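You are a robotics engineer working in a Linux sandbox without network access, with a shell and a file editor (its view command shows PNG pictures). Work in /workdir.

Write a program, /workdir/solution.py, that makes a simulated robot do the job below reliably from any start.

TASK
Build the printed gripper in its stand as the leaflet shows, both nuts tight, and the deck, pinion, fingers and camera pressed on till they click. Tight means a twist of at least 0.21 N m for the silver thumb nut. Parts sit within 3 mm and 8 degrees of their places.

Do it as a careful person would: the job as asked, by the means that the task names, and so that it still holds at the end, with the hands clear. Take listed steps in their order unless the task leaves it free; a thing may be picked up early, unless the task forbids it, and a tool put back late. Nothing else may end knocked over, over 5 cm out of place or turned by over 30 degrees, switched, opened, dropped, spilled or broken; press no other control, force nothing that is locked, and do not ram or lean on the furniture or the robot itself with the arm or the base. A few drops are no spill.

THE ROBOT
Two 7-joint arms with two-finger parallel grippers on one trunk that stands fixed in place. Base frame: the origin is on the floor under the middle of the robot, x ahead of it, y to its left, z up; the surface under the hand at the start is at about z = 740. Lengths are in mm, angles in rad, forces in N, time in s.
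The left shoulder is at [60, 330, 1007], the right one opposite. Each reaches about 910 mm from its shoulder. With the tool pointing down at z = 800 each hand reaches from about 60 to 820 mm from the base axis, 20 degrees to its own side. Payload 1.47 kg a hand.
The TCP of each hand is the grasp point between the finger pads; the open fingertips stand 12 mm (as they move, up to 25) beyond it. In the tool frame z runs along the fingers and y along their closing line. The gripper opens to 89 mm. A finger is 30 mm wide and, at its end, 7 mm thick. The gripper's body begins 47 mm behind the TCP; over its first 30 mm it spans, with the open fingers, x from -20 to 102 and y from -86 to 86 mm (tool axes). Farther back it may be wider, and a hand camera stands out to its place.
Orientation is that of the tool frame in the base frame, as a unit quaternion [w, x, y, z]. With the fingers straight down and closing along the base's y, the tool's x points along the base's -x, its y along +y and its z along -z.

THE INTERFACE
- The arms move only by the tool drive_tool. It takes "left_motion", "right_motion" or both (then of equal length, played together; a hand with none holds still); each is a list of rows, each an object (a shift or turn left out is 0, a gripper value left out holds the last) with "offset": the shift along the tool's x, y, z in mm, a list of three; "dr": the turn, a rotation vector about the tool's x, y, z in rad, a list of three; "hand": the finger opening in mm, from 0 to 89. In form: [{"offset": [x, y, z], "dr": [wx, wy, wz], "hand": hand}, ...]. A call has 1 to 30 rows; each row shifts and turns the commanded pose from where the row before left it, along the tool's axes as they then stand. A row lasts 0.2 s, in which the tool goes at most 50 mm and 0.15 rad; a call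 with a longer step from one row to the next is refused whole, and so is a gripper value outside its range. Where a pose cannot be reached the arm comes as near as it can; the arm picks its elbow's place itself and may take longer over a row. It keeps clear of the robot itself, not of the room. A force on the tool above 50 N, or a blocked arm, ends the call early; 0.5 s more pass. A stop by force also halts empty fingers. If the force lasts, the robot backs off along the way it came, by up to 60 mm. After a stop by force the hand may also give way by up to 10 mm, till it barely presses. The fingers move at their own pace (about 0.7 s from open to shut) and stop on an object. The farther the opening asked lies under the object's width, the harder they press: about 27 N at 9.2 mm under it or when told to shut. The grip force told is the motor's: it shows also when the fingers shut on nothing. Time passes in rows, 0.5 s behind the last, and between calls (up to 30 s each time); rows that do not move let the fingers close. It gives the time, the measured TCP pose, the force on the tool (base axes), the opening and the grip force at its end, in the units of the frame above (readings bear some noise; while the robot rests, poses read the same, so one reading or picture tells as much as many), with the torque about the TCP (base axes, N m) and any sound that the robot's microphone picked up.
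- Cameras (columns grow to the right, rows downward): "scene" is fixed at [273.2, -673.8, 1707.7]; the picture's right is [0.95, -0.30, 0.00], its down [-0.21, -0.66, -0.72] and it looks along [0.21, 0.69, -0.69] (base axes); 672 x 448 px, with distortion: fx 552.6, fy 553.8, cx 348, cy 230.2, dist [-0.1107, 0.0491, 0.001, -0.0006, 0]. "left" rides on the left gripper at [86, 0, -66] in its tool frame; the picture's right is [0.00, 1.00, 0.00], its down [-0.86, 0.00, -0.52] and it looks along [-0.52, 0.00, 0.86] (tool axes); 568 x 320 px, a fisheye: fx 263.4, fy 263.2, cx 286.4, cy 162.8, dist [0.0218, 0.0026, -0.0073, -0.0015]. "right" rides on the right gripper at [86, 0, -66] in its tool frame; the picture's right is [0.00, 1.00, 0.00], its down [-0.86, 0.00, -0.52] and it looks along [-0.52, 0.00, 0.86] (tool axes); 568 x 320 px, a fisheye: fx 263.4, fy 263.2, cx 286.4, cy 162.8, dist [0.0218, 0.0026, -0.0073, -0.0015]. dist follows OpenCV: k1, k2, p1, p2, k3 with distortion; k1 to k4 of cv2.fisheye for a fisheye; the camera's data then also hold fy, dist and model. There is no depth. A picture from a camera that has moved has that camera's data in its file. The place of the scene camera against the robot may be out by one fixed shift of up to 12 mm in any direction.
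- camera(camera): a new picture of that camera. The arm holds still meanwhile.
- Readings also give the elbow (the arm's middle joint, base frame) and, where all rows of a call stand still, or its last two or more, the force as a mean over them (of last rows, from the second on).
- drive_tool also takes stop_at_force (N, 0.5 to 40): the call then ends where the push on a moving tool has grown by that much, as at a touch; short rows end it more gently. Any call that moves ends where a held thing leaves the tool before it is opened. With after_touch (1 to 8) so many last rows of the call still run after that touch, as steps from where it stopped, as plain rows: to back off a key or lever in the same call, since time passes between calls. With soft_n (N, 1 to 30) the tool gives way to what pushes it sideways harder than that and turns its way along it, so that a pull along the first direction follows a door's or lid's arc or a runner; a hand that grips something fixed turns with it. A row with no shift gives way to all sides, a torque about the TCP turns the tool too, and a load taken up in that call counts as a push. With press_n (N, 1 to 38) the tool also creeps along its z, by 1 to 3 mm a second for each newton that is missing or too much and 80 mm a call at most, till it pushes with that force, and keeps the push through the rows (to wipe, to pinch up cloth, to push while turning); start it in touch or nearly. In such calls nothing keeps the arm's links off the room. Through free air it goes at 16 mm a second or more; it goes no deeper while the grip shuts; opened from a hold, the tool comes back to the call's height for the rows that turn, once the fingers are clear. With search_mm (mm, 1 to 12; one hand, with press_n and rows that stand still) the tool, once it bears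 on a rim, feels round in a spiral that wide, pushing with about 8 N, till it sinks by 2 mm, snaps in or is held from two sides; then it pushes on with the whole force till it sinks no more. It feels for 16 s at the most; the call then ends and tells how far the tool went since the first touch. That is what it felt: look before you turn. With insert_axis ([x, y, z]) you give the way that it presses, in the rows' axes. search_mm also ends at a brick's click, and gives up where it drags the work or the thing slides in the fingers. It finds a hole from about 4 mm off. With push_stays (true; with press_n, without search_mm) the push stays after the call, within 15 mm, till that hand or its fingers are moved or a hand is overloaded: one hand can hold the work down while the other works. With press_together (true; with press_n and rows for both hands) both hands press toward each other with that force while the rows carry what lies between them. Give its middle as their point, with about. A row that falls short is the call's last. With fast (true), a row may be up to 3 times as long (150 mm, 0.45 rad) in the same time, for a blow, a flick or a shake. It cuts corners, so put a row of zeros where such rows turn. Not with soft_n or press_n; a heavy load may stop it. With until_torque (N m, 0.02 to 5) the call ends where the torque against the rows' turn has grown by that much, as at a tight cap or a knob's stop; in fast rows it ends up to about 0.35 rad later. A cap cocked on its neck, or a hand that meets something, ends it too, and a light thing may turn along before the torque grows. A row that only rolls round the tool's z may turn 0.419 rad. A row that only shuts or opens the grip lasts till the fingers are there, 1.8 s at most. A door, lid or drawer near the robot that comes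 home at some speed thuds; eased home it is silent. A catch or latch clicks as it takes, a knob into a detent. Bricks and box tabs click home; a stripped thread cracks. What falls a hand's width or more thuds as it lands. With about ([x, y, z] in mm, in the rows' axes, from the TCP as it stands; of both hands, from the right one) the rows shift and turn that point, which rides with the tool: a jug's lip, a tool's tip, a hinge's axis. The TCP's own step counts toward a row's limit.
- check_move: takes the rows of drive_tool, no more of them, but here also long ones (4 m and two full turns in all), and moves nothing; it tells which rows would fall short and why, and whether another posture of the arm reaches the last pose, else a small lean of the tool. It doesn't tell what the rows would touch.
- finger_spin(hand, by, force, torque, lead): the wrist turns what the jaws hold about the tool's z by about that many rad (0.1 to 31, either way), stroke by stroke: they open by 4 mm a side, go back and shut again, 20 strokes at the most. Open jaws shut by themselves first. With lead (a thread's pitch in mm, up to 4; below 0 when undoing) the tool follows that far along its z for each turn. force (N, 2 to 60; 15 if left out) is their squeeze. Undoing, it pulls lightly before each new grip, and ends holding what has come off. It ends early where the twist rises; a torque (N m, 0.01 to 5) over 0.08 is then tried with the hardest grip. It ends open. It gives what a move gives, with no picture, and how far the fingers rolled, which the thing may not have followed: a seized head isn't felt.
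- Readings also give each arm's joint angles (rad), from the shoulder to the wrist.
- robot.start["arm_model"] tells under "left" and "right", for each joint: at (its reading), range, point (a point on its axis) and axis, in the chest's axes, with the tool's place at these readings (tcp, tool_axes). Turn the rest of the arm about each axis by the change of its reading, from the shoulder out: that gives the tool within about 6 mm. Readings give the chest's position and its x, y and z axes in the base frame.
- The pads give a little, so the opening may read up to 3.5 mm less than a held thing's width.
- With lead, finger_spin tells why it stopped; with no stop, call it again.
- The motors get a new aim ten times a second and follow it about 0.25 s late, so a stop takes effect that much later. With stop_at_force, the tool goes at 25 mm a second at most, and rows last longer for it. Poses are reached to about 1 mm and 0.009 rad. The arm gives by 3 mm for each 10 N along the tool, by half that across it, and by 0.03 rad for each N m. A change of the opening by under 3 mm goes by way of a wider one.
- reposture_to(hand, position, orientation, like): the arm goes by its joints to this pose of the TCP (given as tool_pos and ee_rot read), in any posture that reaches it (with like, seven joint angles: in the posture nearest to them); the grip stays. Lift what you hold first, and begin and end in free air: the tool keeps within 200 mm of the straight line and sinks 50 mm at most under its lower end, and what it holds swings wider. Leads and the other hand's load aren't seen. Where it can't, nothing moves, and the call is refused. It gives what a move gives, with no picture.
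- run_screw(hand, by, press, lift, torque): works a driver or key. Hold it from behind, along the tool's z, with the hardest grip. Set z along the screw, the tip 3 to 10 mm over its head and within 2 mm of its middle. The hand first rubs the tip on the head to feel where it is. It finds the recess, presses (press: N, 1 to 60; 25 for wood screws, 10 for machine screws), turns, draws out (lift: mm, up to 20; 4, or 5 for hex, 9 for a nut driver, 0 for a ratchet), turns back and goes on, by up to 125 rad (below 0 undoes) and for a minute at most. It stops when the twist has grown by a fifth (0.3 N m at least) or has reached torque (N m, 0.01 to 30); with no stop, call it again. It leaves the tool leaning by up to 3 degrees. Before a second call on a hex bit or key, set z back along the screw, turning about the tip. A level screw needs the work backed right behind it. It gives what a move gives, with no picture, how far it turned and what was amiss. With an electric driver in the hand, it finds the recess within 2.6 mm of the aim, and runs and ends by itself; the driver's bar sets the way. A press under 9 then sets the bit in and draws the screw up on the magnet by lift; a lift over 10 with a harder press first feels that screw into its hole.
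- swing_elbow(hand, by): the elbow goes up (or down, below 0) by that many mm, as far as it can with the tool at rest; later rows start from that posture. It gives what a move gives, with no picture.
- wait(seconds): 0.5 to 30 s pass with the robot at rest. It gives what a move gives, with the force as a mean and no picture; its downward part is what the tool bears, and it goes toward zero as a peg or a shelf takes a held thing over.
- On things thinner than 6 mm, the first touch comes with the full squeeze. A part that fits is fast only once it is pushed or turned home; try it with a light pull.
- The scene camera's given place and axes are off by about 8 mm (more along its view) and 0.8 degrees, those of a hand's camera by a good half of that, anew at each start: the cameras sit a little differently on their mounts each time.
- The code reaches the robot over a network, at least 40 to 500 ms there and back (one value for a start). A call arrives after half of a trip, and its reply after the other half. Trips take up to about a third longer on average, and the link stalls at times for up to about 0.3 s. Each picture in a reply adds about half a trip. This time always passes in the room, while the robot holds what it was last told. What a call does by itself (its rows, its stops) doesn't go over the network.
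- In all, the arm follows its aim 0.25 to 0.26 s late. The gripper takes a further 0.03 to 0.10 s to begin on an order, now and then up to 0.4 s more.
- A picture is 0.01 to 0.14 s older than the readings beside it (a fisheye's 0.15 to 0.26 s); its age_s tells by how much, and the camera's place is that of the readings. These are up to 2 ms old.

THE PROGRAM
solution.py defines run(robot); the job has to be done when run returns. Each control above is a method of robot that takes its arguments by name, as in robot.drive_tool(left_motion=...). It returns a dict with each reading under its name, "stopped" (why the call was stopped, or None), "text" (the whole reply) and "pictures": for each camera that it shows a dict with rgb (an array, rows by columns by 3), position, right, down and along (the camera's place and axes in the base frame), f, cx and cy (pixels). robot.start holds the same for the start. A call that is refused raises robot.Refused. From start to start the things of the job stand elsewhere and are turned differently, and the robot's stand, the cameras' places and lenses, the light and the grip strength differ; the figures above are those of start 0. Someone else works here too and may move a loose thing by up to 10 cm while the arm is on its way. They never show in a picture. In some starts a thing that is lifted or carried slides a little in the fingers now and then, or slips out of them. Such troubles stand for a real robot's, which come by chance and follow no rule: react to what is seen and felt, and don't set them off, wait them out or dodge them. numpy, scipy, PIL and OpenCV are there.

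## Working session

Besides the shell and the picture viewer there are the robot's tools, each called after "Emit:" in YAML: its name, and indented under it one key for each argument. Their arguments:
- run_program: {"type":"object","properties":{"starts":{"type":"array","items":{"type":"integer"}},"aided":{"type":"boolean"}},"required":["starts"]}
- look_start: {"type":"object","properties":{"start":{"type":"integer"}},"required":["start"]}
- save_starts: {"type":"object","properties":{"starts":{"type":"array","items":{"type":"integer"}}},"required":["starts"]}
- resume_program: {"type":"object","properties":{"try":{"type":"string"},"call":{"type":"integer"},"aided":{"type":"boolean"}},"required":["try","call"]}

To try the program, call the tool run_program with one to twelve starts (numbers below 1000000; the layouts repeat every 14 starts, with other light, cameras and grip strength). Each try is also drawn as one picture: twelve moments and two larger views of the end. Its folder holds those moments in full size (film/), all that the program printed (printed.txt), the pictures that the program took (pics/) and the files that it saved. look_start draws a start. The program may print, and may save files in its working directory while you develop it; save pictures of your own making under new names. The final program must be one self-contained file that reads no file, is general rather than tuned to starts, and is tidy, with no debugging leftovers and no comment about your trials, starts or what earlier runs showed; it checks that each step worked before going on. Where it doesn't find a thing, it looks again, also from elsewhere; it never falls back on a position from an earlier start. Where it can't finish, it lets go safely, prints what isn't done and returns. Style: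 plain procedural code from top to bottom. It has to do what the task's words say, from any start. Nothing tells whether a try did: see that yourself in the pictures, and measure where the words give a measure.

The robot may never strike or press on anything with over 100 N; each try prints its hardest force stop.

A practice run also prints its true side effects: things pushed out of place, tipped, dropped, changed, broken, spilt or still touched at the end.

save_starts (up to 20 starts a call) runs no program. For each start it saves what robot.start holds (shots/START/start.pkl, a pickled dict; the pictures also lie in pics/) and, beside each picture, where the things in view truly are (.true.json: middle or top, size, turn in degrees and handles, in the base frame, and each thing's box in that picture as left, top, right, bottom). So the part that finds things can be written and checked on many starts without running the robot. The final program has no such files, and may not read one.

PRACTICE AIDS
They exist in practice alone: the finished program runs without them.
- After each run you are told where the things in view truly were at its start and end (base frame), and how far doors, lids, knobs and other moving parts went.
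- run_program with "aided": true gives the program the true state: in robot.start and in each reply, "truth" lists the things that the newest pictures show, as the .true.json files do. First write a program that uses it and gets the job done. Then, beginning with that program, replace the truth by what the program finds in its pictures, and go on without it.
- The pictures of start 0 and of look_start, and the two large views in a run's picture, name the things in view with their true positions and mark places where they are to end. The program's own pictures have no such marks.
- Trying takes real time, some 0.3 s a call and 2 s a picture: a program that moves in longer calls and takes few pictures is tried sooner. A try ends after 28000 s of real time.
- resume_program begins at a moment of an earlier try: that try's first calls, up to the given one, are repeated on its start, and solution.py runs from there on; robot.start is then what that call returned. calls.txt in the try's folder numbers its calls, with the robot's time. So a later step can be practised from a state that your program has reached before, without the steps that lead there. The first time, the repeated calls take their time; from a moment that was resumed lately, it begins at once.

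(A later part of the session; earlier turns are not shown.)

```bash
cd /workdir; cat src/45_survey.py
```

```text
# ---------------------------------------------------------------- the table

def stand_in(view, stand):
    """Where the corners of the stand show in a picture, and how sure that is."""
    fits = []
    for z in (-5, 0, 5):
        T = search("stand", stand[:2, 3], 14, [view], [(shift(z=z), 360)], turns=[heading(stand)])[1]
        fits.append(refine("stand", T, [view], (3, 3, 3, 0.2, 0.2, 1), spreads=(2, 2, 1.5, 1, 1, 1)))
    T, support = max(fits, key=lambda f: f[1])
    return pixels(view, apply(inv(camera_pose(view)) @ T, SHAPES["stand"]["corners"])), support


def calibrate(stand, views):
    """Finds how the cameras truly sit on the hands from pictures of the stand. Returns the stand's pose."""
    def frames(x):
        errors = {hand: W["camera_error"][hand] @ nudge(x[6 * i + 6:]) for i, hand in enumerate(HANDS)}
        return [inv(v["nominal"] @ errors[v["hand"]]) @ stand @ nudge(x) for v in views]

    def misses(x):
        off = [(pixels(v, apply(T, SHAPES["stand"]["corners"])) - uv) * sure ** 3
               for v, T, (uv, sure) in zip(views, frames(x), seen)]
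        return np.r_[np.ravel(off) / 3, x / sigma]

    seen = [stand_in(view, stand) for view in views]
    sigma = np.array([8, 8, 0.5, 0.02, 0.02, 2] + [4, 4, 4, 0.4, 0.4, 0.4] * 2)
    x = optimize.least_squares(misses, np.zeros(18), loss="soft_l1", f_scale=0.3).x
    for spreads in ((1.5, 1.5, 1), (1, 1, 1), None):
        stand = stand @ nudge(x)
        for i, hand in enumerate(HANDS):
            W["camera_error"][hand] = W["camera_error"][hand] @ nudge(x[6 * i + 6:])
        if spreads:
            sights = [(v,) + visible_edges("stand", stand, v) for v in views]
            x, support = fit_edges(sights, frames, sigma / 4, spreads)
    return stand, support


def footprints(things, margin):
    """The cells of the table's grid that these things cover."""
    covered = np.zeros(table_grid().shape[:2], np.uint8)
    for kind, T in things:
        for solid in SHAPES[kind]["solids"]:
            outline = (apply(T, solid.reshape(-1, 3)) - table_grid()[0, 0])[:, 1::-1] * 2
            cv2.fillConvexPoly(covered, cv2.convexHull(outline.astype(np.int32)), 1, shift=3)
    return ndimage.distance_transform_edt(covered == 0) * 4 <= margin


def known(without=None):
    return [(t["kind"], t["pose"]) for t in W["things"] if t is not without and not t["hand"]]


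def built_parts():
    return [(t["kind"], t["pose"]) for name, t in W["built"].items() if name != "stand"]


def low_things():
    """The known things but for those that a part can lie under."""
    return [(kind, T) for kind, T in known() if apply(T, SHAPES[kind]["corners"])[:, 2].min() < W["table"] + HEADWAY]


def add_thing(kind, pose, fixed=False):
    W["things"].append(dict(kind=kind, pose=pose, fixed=fixed, hand=None, perched=False))
    return W["things"][-1]


def find_bounds(views):
    """Where the table's wood ends: at the wall to the left and at the leaflet behind the stand."""
    wood, _ = colour_map("wood", views, 0)
    x, y = table_grid()[:, 0, 0], table_grid()[0, :, 1]
    along_wall = np.percentile(wood[(x > 450) & (x < 850)], 50, axis=0)
    along_leaflet = np.percentile(wood[:, np.abs(y - W["stand"][1, 3]) < 150], 85, axis=1)
    W["wall"] = y[(y > W["stand"][1, 3] + 200) & ((along_wall < 0.5) | (y == y[-1]))][0] - 6
    W["leaflet"] = x[(x > W["stand"][0, 3] + 150) & ((along_leaflet < 0.5) | (x == x[-1]))][0] - 2


def map_room(views):
    """The heights of the table, the wall, the leaflet and whatever else is not a known thing."""
    wood, _ = colour_map("wood", views, 0)
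    clutter = ndimage.binary_opening((wood < 0.7) & ~footprints(known(), 16), np.ones((9, 9)))
    x, y = table_grid()[..., 0], table_grid()[..., 1]
    clutter &= (y < W["wall"]) & (x > 280)
    runs, _ = ndimage.label(wood[np.searchsorted(x[:, 0], W["leaflet"] + 8)] < 0.5)
    span = ndimage.binary_dilation(runs == runs[np.searchsorted(y[0], W["stand"][1, 3])], iterations=5)
    beyond = x - W["leaflet"] - np.where(span, 0, 90)
    heights = np.maximum(80 * (clutter & ~(span & (beyond > -30))), (beyond > -3) * (10 + 2.7 * beyond))
    heights = np.where(y < W["wall"], heights, 2000)
    i, j = [np.clip((np.arange(n) + a - b + 2) // 4, 0, m - 1).astype(int)
            for n, a, b, m in zip(FLOOR_CELLS, FLOOR_CORNER, table_grid()[0, 0], wood.shape)]
    W["room"] = (W["table"] + heights[np.ix_(i, j)]).astype(np.float32)
    grown_room.cache_clear()


def missing(kind):
    return COUNTS[kind] - sum(t["kind"] == kind for t in W["things"])


def in_socket(kind, T):
    """The pose T, raised if it is that of the mast standing in its block."""
    held = kind == "mast" and lean(T) < 10 and any(k == "block" and apart(T, U) < 45 for k, U in known())
    return raised(T, W["table"] + SOCKET_HEIGHT - T[2, 3]) if held else T


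def rests_at(kind, place):
    """A part's resting poses at that place, where the mast may stand in its block."""
    base = shift(*place[:2], W["table"])
    return [(inv(base) @ in_socket(kind, base @ T), period) for T, period in resting_poses(kind)]


def accept(fits, least):
    """Adds the best of these fits, (kind, score, pose), while their kind is missing and their place is free."""
    for kind, score, T in sorted(fits, key=lambda f: -f[1]):
        middle = apply(T, SHAPES[kind]["middle"])
        taken = any(within(SHAPES[k]["hulls"], apply(inv(U), [[*middle[:2], U[2, 3] + 3], middle]), 4).any()
                    for k, U in low_things() if {k, kind} not in ({"mast", "block"}, {"cover", "rest"}))
        mistaken = score < 0.6 and any(k == kind and np.linalg.norm(middle - m) < 20 for k, m in W["mistaken"])
        if score > least and missing(kind) > 0 and not taken and not mistaken:
            add_thing(kind, T)["score"] = score


def find_things(views):
    """Finds the loose things anew: where they were last seen, then the surest of the rest, and toppled ones last."""
    last_seen = [(t["kind"], t["pose"]) for t in W["things"] if not (t["fixed"] or t["hand"] or t["perched"])]
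    W["things"] = [t for t in W["things"] if t["fixed"] or t["hand"]]
    near = [(kind, T, best_views(kind, T, views, 2, known())) for kind, T in last_seen]
    accept([(kind, *judge(kind, T, vs, known())) for kind, T, vs in near if vs], 0.5)
    x, y = table_grid()[..., 0], table_grid()[..., 1]
    far_edge = W["leaflet"] + np.where(np.abs(y - W["stand"][1, 3]) > 220, 25, -10)
    on_table = (y < W["wall"] - 5) & (x > 260) & (x < far_edge)
    for least, extra, toppled in ((0.55, 1, False), (0.4, 5, False), (0.35, 6, True), (0.25, 3, False), (0.2, 3, True)):
        allowed = on_table & ~footprints([k for k in low_things() if k[0] not in ("block", "rest")], 5)
        accept([(kind, *fit) for kind in COUNTS if missing(kind) > 0
                for fit in candidates(kind, views, allowed, missing(kind) + extra, known(), toppled)], least)
    for thing in W["things"]:
        if not thing["fixed"] and not thing["hand"]:
            thing["pose"] = in_socket(thing["kind"], thing["pose"])


def survey_views(offset=0):
    """Pictures of the whole table from above."""
    lines = [("right", -130, (420, 590, 760)), ("left", 90, (420, 590, 760)), ("left", 300, (760, 590, 420))]
    views = [look_at(hand, np.array([x - offset, y - offset, W["table"]]), 290, [(180, 22), (180, 32)])
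             for hand, y, xs in lines for x in xs]
    return [view for view in views if view is not None]


def climb(kind, T, views, others, freedom=FREE):
    """Improves the fit of a part by trying steps around it, wide ones if it may lie at any tilt: (score, pose)."""
    sizes, spreads = ((5, 5, 5, 8, 8, 8), (8, 6, 4, 3)) if freedom is FREE else ((1.5, 1.5, 0, 0, 0, 3), (1.5,))
    steps = np.unique(np.vstack([np.zeros(6), np.diag(sizes), -np.diag(sizes)]) + 0.0, axis=0)
    best = (0.0, T)
    for _ in range(8):
        score, T = best
        pivot = shift(*apply(T, SHAPES[kind]["middle"]))
        for step in steps:
            U, _ = refine(kind, pivot @ nudge(step) @ inv(pivot) @ T, views, freedom, others, spreads)
            best = max(best, judge(kind, U, views, others, freedom), key=lambda b: b[0])
        if best[0] < score + 0.01:
            break
    return best


def study(thing):
    """Finds out from all sides how a part lies that may have toppled. Forgets it if it isn't there."""
    kind, others = thing["kind"], known(thing)
    middle = apply(thing["pose"], SHAPES[kind]["middle"])
    views, score = views_around(middle, 175, (270, 180, 90)), 0.0
    if views:
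        rests = rests_at(kind, middle) + toppled_poses(kind)
        fits = [search(kind, middle, 14, views, [rest], others) for rest in rests]
        score, T = max(fits, key=lambda f: f[0] * np.mean([explained(kind, f[1], v, others) for v in views]))
        leaning = climb(kind, T, views, others) if score < 0.5 else (0.0, T)
        if leaning[0] > max(score + 0.15, 0.45):
            (score, T), thing["perched"] = leaning, True
        thing.update(pose=T, score=score)
    if score < 0.3:
        forget(thing)
        W["mistaken"].append((kind, middle))


def colour_peaks(kind, views):
    """The places on and around the gripper that show the kind's colour from most sides."""
    grid = apply(W["stand"], np.mgrid[-132:133:4, -112:113:4, 6:140:4].transpose(1, 2, 3, 0))
    total = 0.0
    for view in views:
        like = likeness(view, kind)
        for other, T in known():
            mask = silhouette(other, T, view)
            if mask.any() and like[mask > 0].mean() > 0.3:
                like[cv2.dilate(mask, np.ones((5, 5))) > 0] = 0
        uv = pixels(view, apply(inv(camera_pose(view)), grid))
        total = total + sample(like, uv) * in_picture(view, uv) / len(views)
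    total = ndimage.gaussian_filter(total ** 2, np.sort(SHAPES[kind]["size"])[1] / 16)
    peaks = np.argwhere((total == ndimage.maximum_filter(total, 7)) & (total > 0.02))
    return [grid[tuple(p)] for p in sorted(peaks, key=lambda p: -total[tuple(p)])[:3]]


def find_fallen(kind, goal):
    """Looks for a lost part on and around the gripper, at any tilt."""
    views, others = views_around(W["stand"][:3, 3] + [0, 0, 60], 215, range(30, 360, 60)), known()
    if not views:
        raise Trouble("no camera gets a close look at the gripper")
    starts = [raised(goal, z) for z in (2, 15, 30)]
    directions = sorted((d for d in itertools.product((-1, 0, 1), repeat=3) if any(d)), key=np.linalg.norm)
    tilts = tilted_poses(kind, [d / np.linalg.norm(d) for d in directions])
    for place in colour_peaks(kind, views):
        height = place[2] - W["table"]
        rests = [(raised(T, height - apply(T, SHAPES[kind]["middle"])[2]), period) for T, period in tilts]
        near = best_views(kind, shift(*place[:2], W["table"]) @ rests[0][0], views, 3, others) or views
        starts.append(search(kind, place, 10, near, rests, others, freedom=FREE)[1])
    fits = [climb(kind, T, best_views(kind, T, views, 4, others) or views, others) for T in starts]
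    enough = 0.2 if kind == "rack" else 0.5  # of a rack in its channel only the post shows
    fits = [(score * ramp(np.sort([shown(kind, T, v, others) for v in views])[-3:].mean(), 0.1, enough), T)
            for score, T in fits]
    twins = [apply(U, SHAPES[kind]["middle"]) for k, U in others if k == kind]
    for score, T in sorted(fits, key=lambda f: -f[0]):
        if score > 0.3 and all(np.linalg.norm(apply(T, SHAPES[kind]["middle"]) - twin) > 10 for twin in twins):
            add_thing(kind, T).update(score=score, perched=True)
            return
```

```bash
cd /workdir; sed -n 1,270p src/50_handling.py
```

```text
# ---------------------------------------------------------------- taking and setting down

ACROSS_Y, ACROSS_X, ALL_ROUND = (0, 180), (90, 270), tuple(range(0, 360, 30))
# Where the fingers take a part as it rests on the table: a point in it, its width there, the turns of the hand, and
# the fingertips' height for putting it in (None for a grip that only serves to fetch it).
GRIPS = dict(case=[((0, 0, 30), 56, ACROSS_X, 22), ((-23, 0, 32), 44, ACROSS_Y, None)],
             motor=[((0, 0, 22), 35, ACROSS_Y + ACROSS_X, 15)],
             deck=[((x, 0, 11), 54, ACROSS_Y, 4) for x in (41, -41)]
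             + [((x, 0, 11), 54, ACROSS_Y, None) for x in (66, -66)]
             + [((0, -46, 10), 22, ACROSS_X, None), ((0, 45, 10), 46, ACROSS_X, None)],
             pinion=[((0, 0, 17), 16.2, ALL_ROUND, 13.8)],
             rack=[((21.15, 2.4, 26), 8.2, ACROSS_Y, 16), ((21.15, 2.4, 26), 11.7, ACROSS_X, 16),
                   ((-8, 0, 7), 12.8, ACROSS_Y, None)],
             cover=[((0, 0, 3), 54, ACROSS_Y, 0.8)]
             + [((x, 0, 3), 54, ACROSS_Y, None) for x in (22, -22, 44, -44, 62, -62)],
             nut=[((0, 0, 17), 28, ALL_ROUND, 10)],
             finger=[((0, 0, 11), 35, ACROSS_Y, 4), ((0, 0, 11), 26, ACROSS_X, None),
                     ((-8.1, -9.6, 46), 15.8, ACROSS_Y, None), ((-8.1, -9.6, 46), 9.8, ACROSS_X, None)],
             tip=[((0, 0, 15), 22.7, ACROSS_Y, 8), ((0, 0, 15), 16.8, ACROSS_X, 8)],
             board=[((0, -22, 0), 36, ACROSS_X, None), ((0, -20, 0), 40, ACROSS_Y, None)],
             mast=[((0, 0, 40), 12, ACROSS_X + ACROSS_Y, 36)],
             camera=[((0, 0, 12), 26, ALL_ROUND, 5)])
ASIDE = dict(mast=(7, -7, 9, -9, 12, -12))  # held near the pads' edge, to keep the hand off the gripper's fingers
# How far the fingers open beyond a part on each side, and how far they keep from other things: best first.
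ROOM = ((6, 6), (5, 3), (3.5, 1))
MOST_TILT = 63  # of the tool, off upright
BETWEEN_PADS = (3, 0.5, 3, 0.5, 5, 0.5)  # a held part's freedom along and about the tool's axes


def grip_at(point, beyond, width, angle, pitch=0, roll=0):
    """The tool's pose in a part's frame, with the fingertips that far beyond the point."""
    return shift(*point) @ turn(z=angle) @ DOWN @ turn(y=pitch) @ turn(x=roll) @ shift(z=beyond - fingertip(width))


def upright_grips(kind):
    return [(grip_at(point, point[2] - height, width, angle) @ shift(x=aside), width)
            for point, width, angles, height in GRIPS[kind] if height is not None
            for angle, aside in itertools.product(angles, ASIDE.get(kind, [0]))]


def slant_of(T):
    """How far the fingers' closing line is off level."""
    return abs(np.degrees(np.arcsin(T[2, 1])))


def tilted_grips(kind, T):
    """Grips on an upright part at T, the steepest and deepest first: (grip, width, roll)."""
    frame = turn(x=-90 * (kind == "board"))
    depths = (12, 9, 6, 3) + (2, 0, -3) * (kind in ("board", "cover"))  # a plate can be held by the pads' corners
    grips = []
    for (point, width, angles, _), pitch, roll in itertools.product(GRIPS[kind], range(-165, 181, 15),
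                                                                    (0, 5, -5, 10, -10, 14, -14)):
        lever = np.linalg.norm((apply(frame, point) - SHAPES[kind]["middle"])[:2])
        for angle in angles:
            G = frame @ grip_at(point, 0, width, angle, pitch, roll)
            tilt, slant = lean(T @ G @ DOWN), slant_of(T @ G)
            for beyond in depths if tilt < 50 and slant < 15 else ():
                bite = beyond + (beyond < 3) * 16 * abs((T @ G)[2, 0]) - width / 2 * np.sin(np.radians(slant))
                if bite > (3 if kind == "board" else 1):
                    cost = tilt + 3 * slant + 3 * abs(roll) - 2 * beyond + 0.2 * lever
                    grips.append((cost, G @ shift(z=beyond), width, roll))
    return [g[1:] for g in sorted(grips, key=lambda g: g[0])]


def surface(kind):
    """Points all over a part's surface, about 2 mm apart."""
    patches = []
    for low, high in SHAPES[kind]["solids"]:
        for i in range(len(low)):
            bottom = np.linspace(low[i - 1], low[i], 2 + int(np.linalg.norm(low[i] - low[i - 1]) / 2.5))
            top = np.linspace(high[i - 1], high[i], len(bottom))
            for a, b in ((bottom, top), (bottom, low.mean(0)), (top, high.mean(0))):
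                patches.append(np.linspace(a, b, 2 + int(np.linalg.norm(a - b, axis=1).max() / 2.5)).reshape(-1, 3))
    points = np.vstack(patches)
    return points[np.unique(np.round(points / 1.5), axis=0, return_index=True)[1]]


@functools.cache
def shape_grips(kind, up, rough):
    """The same for a part with any direction of it pointing up, found from its shape.

    Rough grips close level on whatever sticks out, so the part may turn between the pads.
    """
    points, grips = surface(kind), []
    frames = [turn(z=angle) for angle in sides_of(kind)] + [turn(x=90), turn(x=-90)]
    if rough:
        tilt = turn(*Rotation.align_vectors([up], [(0, 0, 1)])[0].as_rotvec(degrees=True))
        frames = [tilt @ turn(z=angle) for angle in np.arange(0, 360, 22.5)]
    for R in (frame @ turn(y=pitch) for frame in frames for pitch in range(0, 360, 15)):
        _, slant, steepness = np.degrees(np.arcsin(np.clip(up @ R[:3, :3], -1, 1)))
        if 90 + steepness > MOST_TILT or abs(slant) > 46:
            continue
        x, y, z = apply(inv(R), points).T
        for across, tip in itertools.product(np.arange(x.min() - 10, x.max() + 10, 3),
                                             np.arange(z.min() + 4, min(z.max() + 4, z.min() + 45), 2)):
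            inside = np.minimum(16 - np.abs(x - across), tip - z)  # how far within the pads' outline
            covered = np.flatnonzero(inside > 0)
            if len(covered) < 20:
                continue
            low, high = y[covered].min(), y[covered].max()
            give, skew = (1.5, 0.5 * (high - low)) if rough else (0.3, 5)
            sides = covered[y[covered] < low + give], covered[y[covered] > high - give]
            bite = min(inside[side].max() for side in sides)
            a, b = (np.array([x[side].mean(), z[side].mean()]) for side in sides)
            if bite > 2.5 and np.linalg.norm(a - b) < skew and 7 < high - low < 70:
                lever = np.linalg.norm(a - [x.mean(), z.mean()])
                cost = 0.1 * steepness + abs(slant) - 3 * min(bite, 8) + 0.3 * lever + rough * np.linalg.norm(a - b)
                grips.append((cost, R @ shift(across, (low + high) / 2, tip - fingertip(high - low)), high - low, 0))
    return [g[1:] for g in sorted(grips, key=lambda g: g[0])]


def sides_of(kind):
    return ALL_ROUND if PERIODS.get(kind) in (0, 30) else ACROSS_X + ACROSS_Y


def is_toppled(kind, T):
    return lean(T) > 5 if kind != "board" else abs(T[2, 1]) < 0.99


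def is_under_deck(kind, T):
    """Whether a part at T would meet the deck if it were lifted straight up."""
    decks = [t["pose"] for t in W["things"] if t["kind"] == "deck" and t["fixed"]]
    skins = [apply(inv(deck) @ T, SHAPES[kind]["skin"]) for deck in decks]
    return any(within(SHAPES["deck"]["hulls"], skin[skin[:, 2] < -10] * [1, 1, 0], 4).any() for skin in skins)


def surroundings(thing, pose, margin):
    """The terrain with the part at that pose: grown by the margin, grown more for hovering, and under the deck."""
    near, wide = [(thing["kind"], pose, 1)], [(thing["kind"], pose, 10)]
    return terrain(margin, thing, near), skyline(thing, wide), terrain(margin, thing, near, W["table"] + HEADWAY)


def workable(hand, T, width, gap, grounds, points=None):
    """The pose to hover at, if the hand can come down to T and shut or open there; else None."""
    ground, wide = grounds[:2]
    opened = hand_skin(round(width + 2 * gap))
    if (headroom(apply(T, opened), ground) < 0.5
            or apply(T, hand_skin(round(width)))[:, 2].min() < W["table"] + 0.7):
        return None
    above = hovering(T, opened if points is None else np.vstack([opened, points]), wide)
    if above[2, 3] < T[2, 3] + 150 and reachable(hand, T, ground) and reachable(hand, above, ground):
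        return above
    return None


def is_blocked(points, ground, low_ground):
    """Whether these points meet anything, given that there is room under the deck."""
    return min(headroom(points, low_ground), headroom(points[points[:, 2] > W["table"] + HEADWAY], ground)) < 0.5


def way_in(hand, T, width, gap, grounds, reach):
    """Where the hand hovers for a grip at T, and where it comes down to slide in under the deck; or None."""
    opened, side = hand_skin(round(width + 2 * gap)), np.cross(T[:3, 1], [0, 0, 1]) / np.hypot(*T[:2, 1])
    for way in sorted((side, -side), key=lambda way: way @ (W["stand"] - T)[:3, 3])[:1 + (reach > 0)]:
        for beside in (shift(*far * way) @ T for far in range(0, reach + 1, 8)):
            if is_blocked(apply(beside, opened), grounds[0], grounds[2]):
                break
            if headroom(apply(beside, opened), grounds[0]) >= 0.5:
                above = workable(hand, beside, width, gap, grounds)
                if above is not None and reachable(hand, T, grounds[0]):
                    return above, beside
                break
    return None


def way_out(hand, thing, pose, T, width):
    """Where the hand at T draws the part to, so that it can lift it clear of the deck; or None."""
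    ground, low_ground = terrain(1, thing), terrain(1, thing, below=W["table"] + HEADWAY)
    fingers, skin = apply(T, hand_skin(round(width))), apply(pose, SHAPES[thing["kind"]]["skin"])
    ways, buried = level(circle(1, n=12), 0), np.sum(heights_over(skin, low_ground) < -2)
    for far in range(0, 121, 8):
        ways = [way for way in ways if not is_blocked(fingers + far * way, ground, low_ground)
                and np.sum(heights_over(skin + far * way, low_ground) < -2) <= buried]
        for out in (shift(*far * way) for way in ways[:None if far else 1]):
            if (headroom(apply(out, fingers), ground) >= 0.5 and not is_under_deck(thing["kind"], out @ pose)
                    and (not far or all(reachable(hand, raised(out @ T, z), ground) for z in (0, 70)))):
                return out @ T
    return None


def approach(hand, thing, pose, G, width, gap, grounds, reach=80):
    """Where the hand hovers for the grip G, where it comes down and where it goes up again; or None."""
    poses = way_in(hand, pose @ G, width, gap, grounds, reach)
    if poses is None:
        return None
    if apart(poses[1], pose @ G) < 1 and not is_under_deck(thing["kind"], pose):
        return *poses, pose @ G
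    out = way_out(hand, thing, pose, pose @ G, width)
    return None if out is None else (*poses, out)


def plan_direct(thing, pose, goals):
    """How the left hand takes the part at that pose from above, to put it in at one of the goals; or None."""
    skin, at_goal, allowed = SHAPES[thing["kind"]]["skin"], (terrain(1, thing), skyline(thing)), {}
    for gap, margin in ROOM:
        grounds, plans = surroundings(thing, pose, margin), []
        for G, width in upright_grips(thing["kind"]):
            above = workable("left", pose @ G, width, gap, grounds)
            for goal in goals if above is not None else ():
                key = np.round(goal @ G, 1).tobytes()
                if key not in allowed:
                    allowed[key] = workable("left", goal @ G, width, 3.5, at_goal, apply(inv(G), skin)) is not None
                if allowed[key]:
                    turns = abs(wrap(heading(above) - heading(tool_pose("left")))) + abs(heading(goal @ G))
                    plans.append((turns + 1000 * (width != GRIPS[thing["kind"]][0][1]),
                                  dict(hand="left", grip=G, width=width, gap=gap, above=above, goal=goal)))
        if plans:
            return min(plans, key=lambda p: p[0])[1]
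    return None


def plan_turn(thing, pose):
    """How the right hand takes the lying board by its contact end, to hold it up for the left; or None."""
    up = np.sign(pose[2, 1])
    G = grip_at((0, 0, 2), 5.2, 36, 90, 90 * up)
    twists = sorted((0, 180), key=lambda twist: (G @ turn(z=twist))[2, 0])  # best with the camera under the board
    for (gap, margin), twist in itertools.product(ROOM, twists):
        above = workable("right", pose @ G @ turn(z=twist), 36, gap, surroundings(thing, pose, margin))
        if above is not None:
            return dict(hand="right", grip=G @ turn(z=twist), width=36, gap=gap, above=above)
    return None


def free_spots(thing, shunned):
    """Places on the table in front of the robot, those with most room first, far from the shunned things."""
    ground = terrain(1, thing, [("deck", W["stand"], 30)] + [(t["kind"], t["pose"], 60) for t in shunned])
    free = ndimage.distance_transform_edt(ground[::5, ::5] < W["table"] + 1) * 5
    x, y = np.mgrid[370:620:20, -220:360:20].reshape(2, -1)
    room = free[((x - FLOOR_CORNER[0]) // 5).astype(int), ((y - FLOOR_CORNER[1]) // 5).astype(int)]
    radius = np.linalg.norm(SHAPES[thing["kind"]]["size"][:2]) / 2
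    merit = np.minimum(room, radius + 50) - 0.1 * np.hypot(x - 480, y - 20)
    spots = []
    for i in np.argsort(-merit):
        if all(np.hypot(x[i] - a, y[i] - b) > 50 for a, b in spots):
            spots.append((x[i], y[i]))
    return spots[:8]


def drop_at(T, width):
    """How far over the table a part has to be let go, for the fingertips at T (with the table at 0) to stay off it."""
    return max(0.0, 1 - apply(T, hand_skin(round(width)))[:, 2].min())


def plan_landing(hand, thing, G, width, rest, useful, shunned=()):
    """A useful pose on the table for the part, and the tool's pose for leaving it there; or None."""
    G = inv(rest) @ raised(rest @ G, drop_at(rest @ G, width))
    skin, grounds, tries = SHAPES[thing["kind"]]["skin"], (terrain(8, thing), skyline(thing)), 0
    for x, y in free_spots(thing, shunned):
        poses = [shift(x, y, W["table"]) @ turn(z=angle) @ rest for angle in range(0, 360, 30)]
        for P in sorted(poses, key=lambda P: abs(wrap(heading(P @ G) - heading(thing["pose"] @ G)))):
            if (tries < 12 and headroom(apply(P, skin), grounds[0]) > -1
                    and workable(hand, P @ G, width, 4, grounds, apply(inv(G), skin)) is not None):
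                if useful(P):
                    return P, P @ G
                tries += 1
    return None


def upright_rests(kind):
    return [laid(kind, turn(x=angle)) for angle in ((90, -90) if kind == "board" else (0,))]


def side_rests(kind):
    """The ways a part can be laid on its side without falling over."""
    sides = [laid(kind, turn(y=90) @ turn(z=angle)) for angle in sides_of(kind)]
    return [T for T in sides if any(T[2, :3] @ down < -0.85 for down in stable_sides(kind, 0.5))]


def grips_for(kind, pose, rests, grips):
```

```bash
cd /workdir; sed -n 271,530p src/50_handling.py
```

```text
    """Those of the grips by which a part at that pose can be held in a resting pose: (grip, width, release, rest)."""
    toppled, options = is_toppled(kind, pose), []
    for G, width, roll in grips:
        release, most = G @ turn(x=-roll), np.inf if roll else 3 if toppled else 0.3
        missed = any(apart(pose @ G, T) < 8 and np.linalg.norm(rotvec(inv(T) @ pose @ G)) < 10 for T in W["missed"])
        if not missed and drop_at(raised(pose @ G, -W["table"]), width) < 0.3:
            options += [(G, width, release, rest) for rest in rests
                        if lean(rest @ G @ DOWN) < MOST_TILT and slant_of(rest @ release) < (46 if toppled else 5)
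                        and drop_at(rest @ release, width) < most]
    return options


def ways_to_fetch(thing, pose, rests, rough=False):
    """The ways a hand can take the part at that pose and then hold it in one of the resting poses."""
    kind, tried = thing["kind"], set()
    for by_shape in (False, True)[int(rough or is_toppled(kind, pose)):]:
        grips = shape_grips(kind, tuple(pose[2, :3].round(2)), rough) if by_shape else tilted_grips(kind, pose)
        options = grips_for(kind, pose, rests, grips)
        for reach, (gap, margin) in itertools.product((0, 80)[:1 + by_shape], ROOM[1:]):
            grounds = surroundings(thing, pose, margin)
            for (G, width, release, rest), hand in itertools.product(options, nearer_hands(pose[:3, 3])):
                way = hand, *G[:3, :3].round(1).ravel()
                poses = None if way in tried else approach(hand, thing, pose, G, width, gap, grounds, reach)
                if poses is not None:
                    tried.add(way)
                    yield dict(hand=hand, grip=G, width=width, gap=gap, above=poses[0], release=release, rest=rest)


def is_awkward(thing):
    return thing["perched"] or is_toppled(thing["kind"], thing["pose"]) or is_under_deck(thing["kind"], thing["pose"])


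def plan_fetch(thing, useful, shunned=()):
    """How either hand takes the part as it lies and sets it down where it is of use; or None.

    A toppled part that can't be set upright at once is first laid on its side, or just taken into the open.
    """
    kind, pose = thing["kind"], thing["pose"]
    into_the_open = [laid(kind, shift(*-pose[:3, 3]) @ pose)], lambda P: apart(P, pose) > 40
    stages = [(upright_rests(kind), useful, False)]
    if is_toppled(kind, pose):
        stages += [(side_rests(kind), lambda P: any(ways_to_fetch(thing, P, upright_rests(kind))), False),
                   (*into_the_open, False)]
    if is_awkward(thing):
        stages += [(*into_the_open, True)]
    for rests, test, rough in stages:
        for plan in itertools.islice(ways_to_fetch(thing, pose, rests, rough), 8):
            landing = plan_landing(plan["hand"], thing, plan["release"], plan["width"], plan["rest"], test, shunned)
            if landing is not None:
                return dict(plan, landing=landing, rough=rough)
    return None


def inspect(thing, view):
    """Finds a loose part anew in a close picture."""
    kind, T, others = thing["kind"], thing["pose"], known(thing)
    middle = apply(T, SHAPES[kind]["middle"])
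    if thing["perched"]:
        score, T = judge(kind, T, [view], others, (2, 2, 0.5, 2, 2, 3))
    elif is_toppled(kind, T):
        score, T = search(kind, middle, 10, [view], [(shift(*-middle[:2], -W["table"]) @ T, 360)], others,
                          turns=np.arange(-30, 31, 7.5))
    else:
        starts = T, search(kind, middle, 10, [view], rests_at(kind, middle), others)[1]
        score, T = max((climb(kind, U, [view], others, FLAT) for U in starts), key=lambda f: f[0])
        if score < 0.55 and toppled_poses(kind):
            lying, _ = search(kind, middle, 10, [view], toppled_poses(kind), others)
            score *= lying < score + 0.1
    thing["score"] = score
    least = 0.2 if kind == "nut" and is_toppled(kind, T) else 0.33  # a nut's flanks mirror the table
    if score < least + 0.2 * (np.linalg.norm(apply(T, SHAPES[kind]["middle"]) - middle) > 4):
        W["fallen"].add(kind)
        raise Trouble(f"the {kind} is not as it was")
    if kind == "board":  # its green block is on its back and its grey heat sink on its front
        face = apply(inv(camera_pose(view)) @ T, np.mgrid[-8:9:2, 6:7, 25:36:2].reshape(3, -1).T)
        T = T if sample(likeness(view, kind), pixels(view, face)).mean() > 0.4 else T @ HALF_TURN
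    return T


def nearest_twin(kind, T, like):
    """Of the poses in which the part looks the same as at T, the one nearest to the other pose."""
    period = PERIODS.get(kind, 360) or 1
    return max((T @ turn(z=a) for a in range(0, 360, period)), key=lambda U: np.trace(U[:3, :3].T @ like[:3, :3]))


def load_on(hand):
    """The downward force on the tool at rest."""
    return -command("wait", seconds=0.5)[hand + "_mean force"][2]


def is_caught(hand, load):
    """Lifts the held part a little. If the gripper comes along with it, sets it back and says so."""
    T = aim_of(hand)
    move(hand, raised(T, 6), step=3)
    caught = load_on(hand) > load + 3
    if caught:
        move(hand, T, step=1)
    return caught


def slide(hand, T, force):
    """Moves the lowered hand sideways to T. Tells whether it got there."""
    stopped = apart(aim_of(hand), T) > 1 and move(hand, T, step=3, stop_at_force=force)
    return not stopped or apart(tool_pose(hand), T) < 3


def shut_on(thing, plan, out):
    """Shuts the lowered hand on the part and draws it to where it can be lifted. Tells whether it holds it there."""
    hand, kind, width, T = plan["hand"], thing["kind"], plan["width"], aim_of(plan["hand"])
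    set_grip(hand, 0 if plan.get("rough") else width - 10)
    width = max(opening_of(hand), 12) if plan.get("rough") else width
    if width - 6 < opening_of(hand) < width + 4:
        view = look(hand)
        freedom = (2, 2, 0, 0, 0, 4 * (PERIODS.get(kind) != 0))
        hold(thing, refine(kind, thing["pose"], [view], freedom, known(thing))[0], width, view)
        if slide(hand, raised(out, 1.5), 10):
            return True
        slide(hand, T, 10)
        thing["hand"] = None
    set_grip(hand, plan["width"] + 2 * plan["gap"])
    return False


def take(thing, plan):
    """Takes a part as planned. Returns False, with nothing taken, if it doesn't lie as the plan expects."""
    hand, kind, width, gap = plan["hand"], thing["kind"], plan["width"], plan["gap"]
    ready_grip(hand, width + 2 * gap)
    travel(hand, plan["above"])
    pose = expected = thing["pose"]
    view = look(hand)
    if shown(kind, pose, view, built_parts()) > 0.5 or thing["perched"]:  # else the gripper hides it from here
        thing["pose"] = pose = nearest_twin(kind, inspect(thing, view), expected)
    poses = approach(hand, thing, pose, plan["grip"], width, gap, surroundings(thing, pose, 1))
    if poses is None or apart(expected, pose) > 8 or np.linalg.norm(rotvec(inv(expected) @ pose)) > 20:
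        return False
    (above, beside, out), held = poses, False
    stopped = move(hand, above) or move(hand, beside, step=4, stop_at_force=8)
    lowered = not stopped or tool_pose(hand)[2, 3] < beside[2, 3] + 3
    try:
        held = lowered and slide(hand, pose @ plan["grip"], 5) and shut_on(thing, plan, out)
    finally:
        if lowered and not held:  # back the way it came, also if the part slips out under the deck
            slide(hand, raised(beside, 1.5), 20)
    if not held:
        move(hand, above)
        W["fallen"].add(kind)
        W["missed"].append(pose @ plan["grip"])
        raise Trouble(f"the fingers {'did not get hold of' if lowered else 'met something over'} the {kind}")
    if thing["perched"] and kind != "motor" and is_caught(hand, 0):
        let_go(hand, gap)
        thing.update(fixed=True, perched=False)
        raise Trouble(f"the {kind} is stuck on the gripper")
    rise(hand)
    return True


def hold(thing, pose, width, view):
    """Notes that the hand which took this picture holds the part at that pose, and where its edges show."""
    seen, _ = refine(thing["kind"], pose, [view], BETWEEN_PADS, axes=view["tool"])
    uv, normals = edge_pixels(view, inv(camera_pose(view)) @ seen, *visible_edges(thing["kind"], seen, view))
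    thing.update(pose=pose, hand=view["hand"], width=width, in_hand=inv(view["tool"]) @ pose, as_seen=inv(pose) @ seen,
                 outline=(uv, normals, *nearest_edges(view, uv, normals, 1.5)))


def has_slid(thing, view):
    """Whether most of the held part's edges have moved in the picture since it was taken."""
    uv, normals, before, contrast = thing["outline"]
    now, strength = nearest_edges(view, uv, normals, 1.5)
    weight = ramp(contrast, 3, 10) * normals[:, 1] ** 2
    return weight @ ((np.abs(now - before) > 0.7) | (strength < 3)) > 0.55 * (weight.sum() + 1)


def check_hold(thing, view):
    """Corrects a part's pose in the hand if the picture shows that it has slid or turned between the pads."""
    if not has_slid(thing, view):
        return
    kind, tool = thing["kind"], view["tool"]
    T, pads = tool @ thing["in_hand"] @ thing["as_seen"], tool @ shift(z=15)
    fits = [(0.003 * abs(z),
             *refine(kind, tool @ shift(z=z) @ inv(tool) @ T, [view], (0, 0.5, 2, 0.5, 0, 0.5), axes=tool))
            for z in range(-6, 17, 2)]
    fits += [(0.15 + 0.003 * (abs(x) + abs(angle)),
              *refine(kind, pads @ shift(x, 0, z) @ turn(y=angle) @ inv(pads) @ T, [view], BETWEEN_PADS, axes=tool))
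             for x, z, angle in itertools.product((-4, 0, 4), (-3, 0, 3, 6, 9), (-16, -8, 0, 8, 16))]
    _, U, support = max(fits, key=lambda f: f[2] - f[0])
    if support > 0.35 and np.abs(apply(U, SHAPES[kind]["corners"]) - apply(T, SHAPES[kind]["corners"])).max() > 0.8:
        thing["in_hand"] = inv(tool) @ U @ inv(thing["as_seen"])


def let_go(hand, gap):
    thing = held_by(hand)
    thing.update(pose=tool_pose(hand) @ thing["in_hand"], hand=None)
    set_grip(hand, thing["width"] + 2 * gap)


def set_down(thing, landing, T):
    """Sets the held part down at the landing, where the tool would be at T if the part had not slid."""
    hand, planned = thing["hand"], thing["in_hand"]
    travel(hand, hovering(T, loaded_skin(hand), skyline()))
    check_hold(thing, look(hand))
    T = T @ planned @ inv(thing["in_hand"])
    low = raised(T, W["table"] - apply(T, loaded_skin(hand))[:, 2].min())
    if not move(hand, raised(low, 5), step=4, stop_at_force=5):
        move(hand, raised(low, -4), step=0.8, stop_at_force=3)
    early = tool_pose(hand)[2, 3] - low[2, 3]
    if early > 15:
        add_thing("block", shift(*landing[:2, 3], W["table"] + early))
        raise Trouble(f"something lies where the {thing['kind']} was to be set down")
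    let_go(hand, 4)
    thing.update(pose=landing, perched=False)
    rise(hand)


def fetch(thing, plan):
    """Takes a part and sets it down as planned."""
    awkward = is_awkward(thing)
    if take(thing, plan):
        set_down(thing, *plan["landing"])
        if awkward:
            study(thing)


def hand_over(thing):
    """Turns the board upright in the right hand and takes it from above with the left."""
    board = shift(450, 0, W["table"] + 190)
    board = board if (board @ inv(thing["in_hand"]))[1, 2] > 0 else board @ HALF_TURN
    G = max((grip_at((0, 10, 28), 4, 36, angle) for angle in ACROSS_X), key=lambda G: (board @ G)[1, 0])
    ready_grip("left", 50)
    travel("right", board @ inv(thing["in_hand"]))
    check_hold(thing, look("right"))
    W["at_work"] = None
    try:
        travel("left", raised(board @ G, 90))
        carry("left", raised(board @ G, 35))
        view, board = look("left"), tool_pose("right") @ thing["in_hand"]
        fits = [refine("board", shift(0, y, z) @ board, [view], (3, 2, 2, 3, 1, 1), spreads=(4, 3, 2, 1.5, 1, 1))
                for y, z in itertools.product((-2, 0, 2), repeat=2)]
        board, support = max(fits, key=lambda f: f[1])
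        if support < 0.35:
            raise Trouble("the board was not seen in the right hand")
        carry("left", raised(board @ G, 30))
        carry("left", board @ G, step=3, stop_at_force=5)
        set_grip("left", 26)
        if opening_of("left") < 30:
            raise Trouble("the left hand did not get hold of the board")
        let_go("right", 8)
        carry("right", aim_of("right") @ shift(z=-70))
    finally:
        W["at_work"] = "right"
    view = look("left")
    hold(thing, refine("board", view["tool"] @ inv(G), [view], (2, 1, 0, 0.5, 0, 0.5), axes=view["tool"])[0], 36, view)
```

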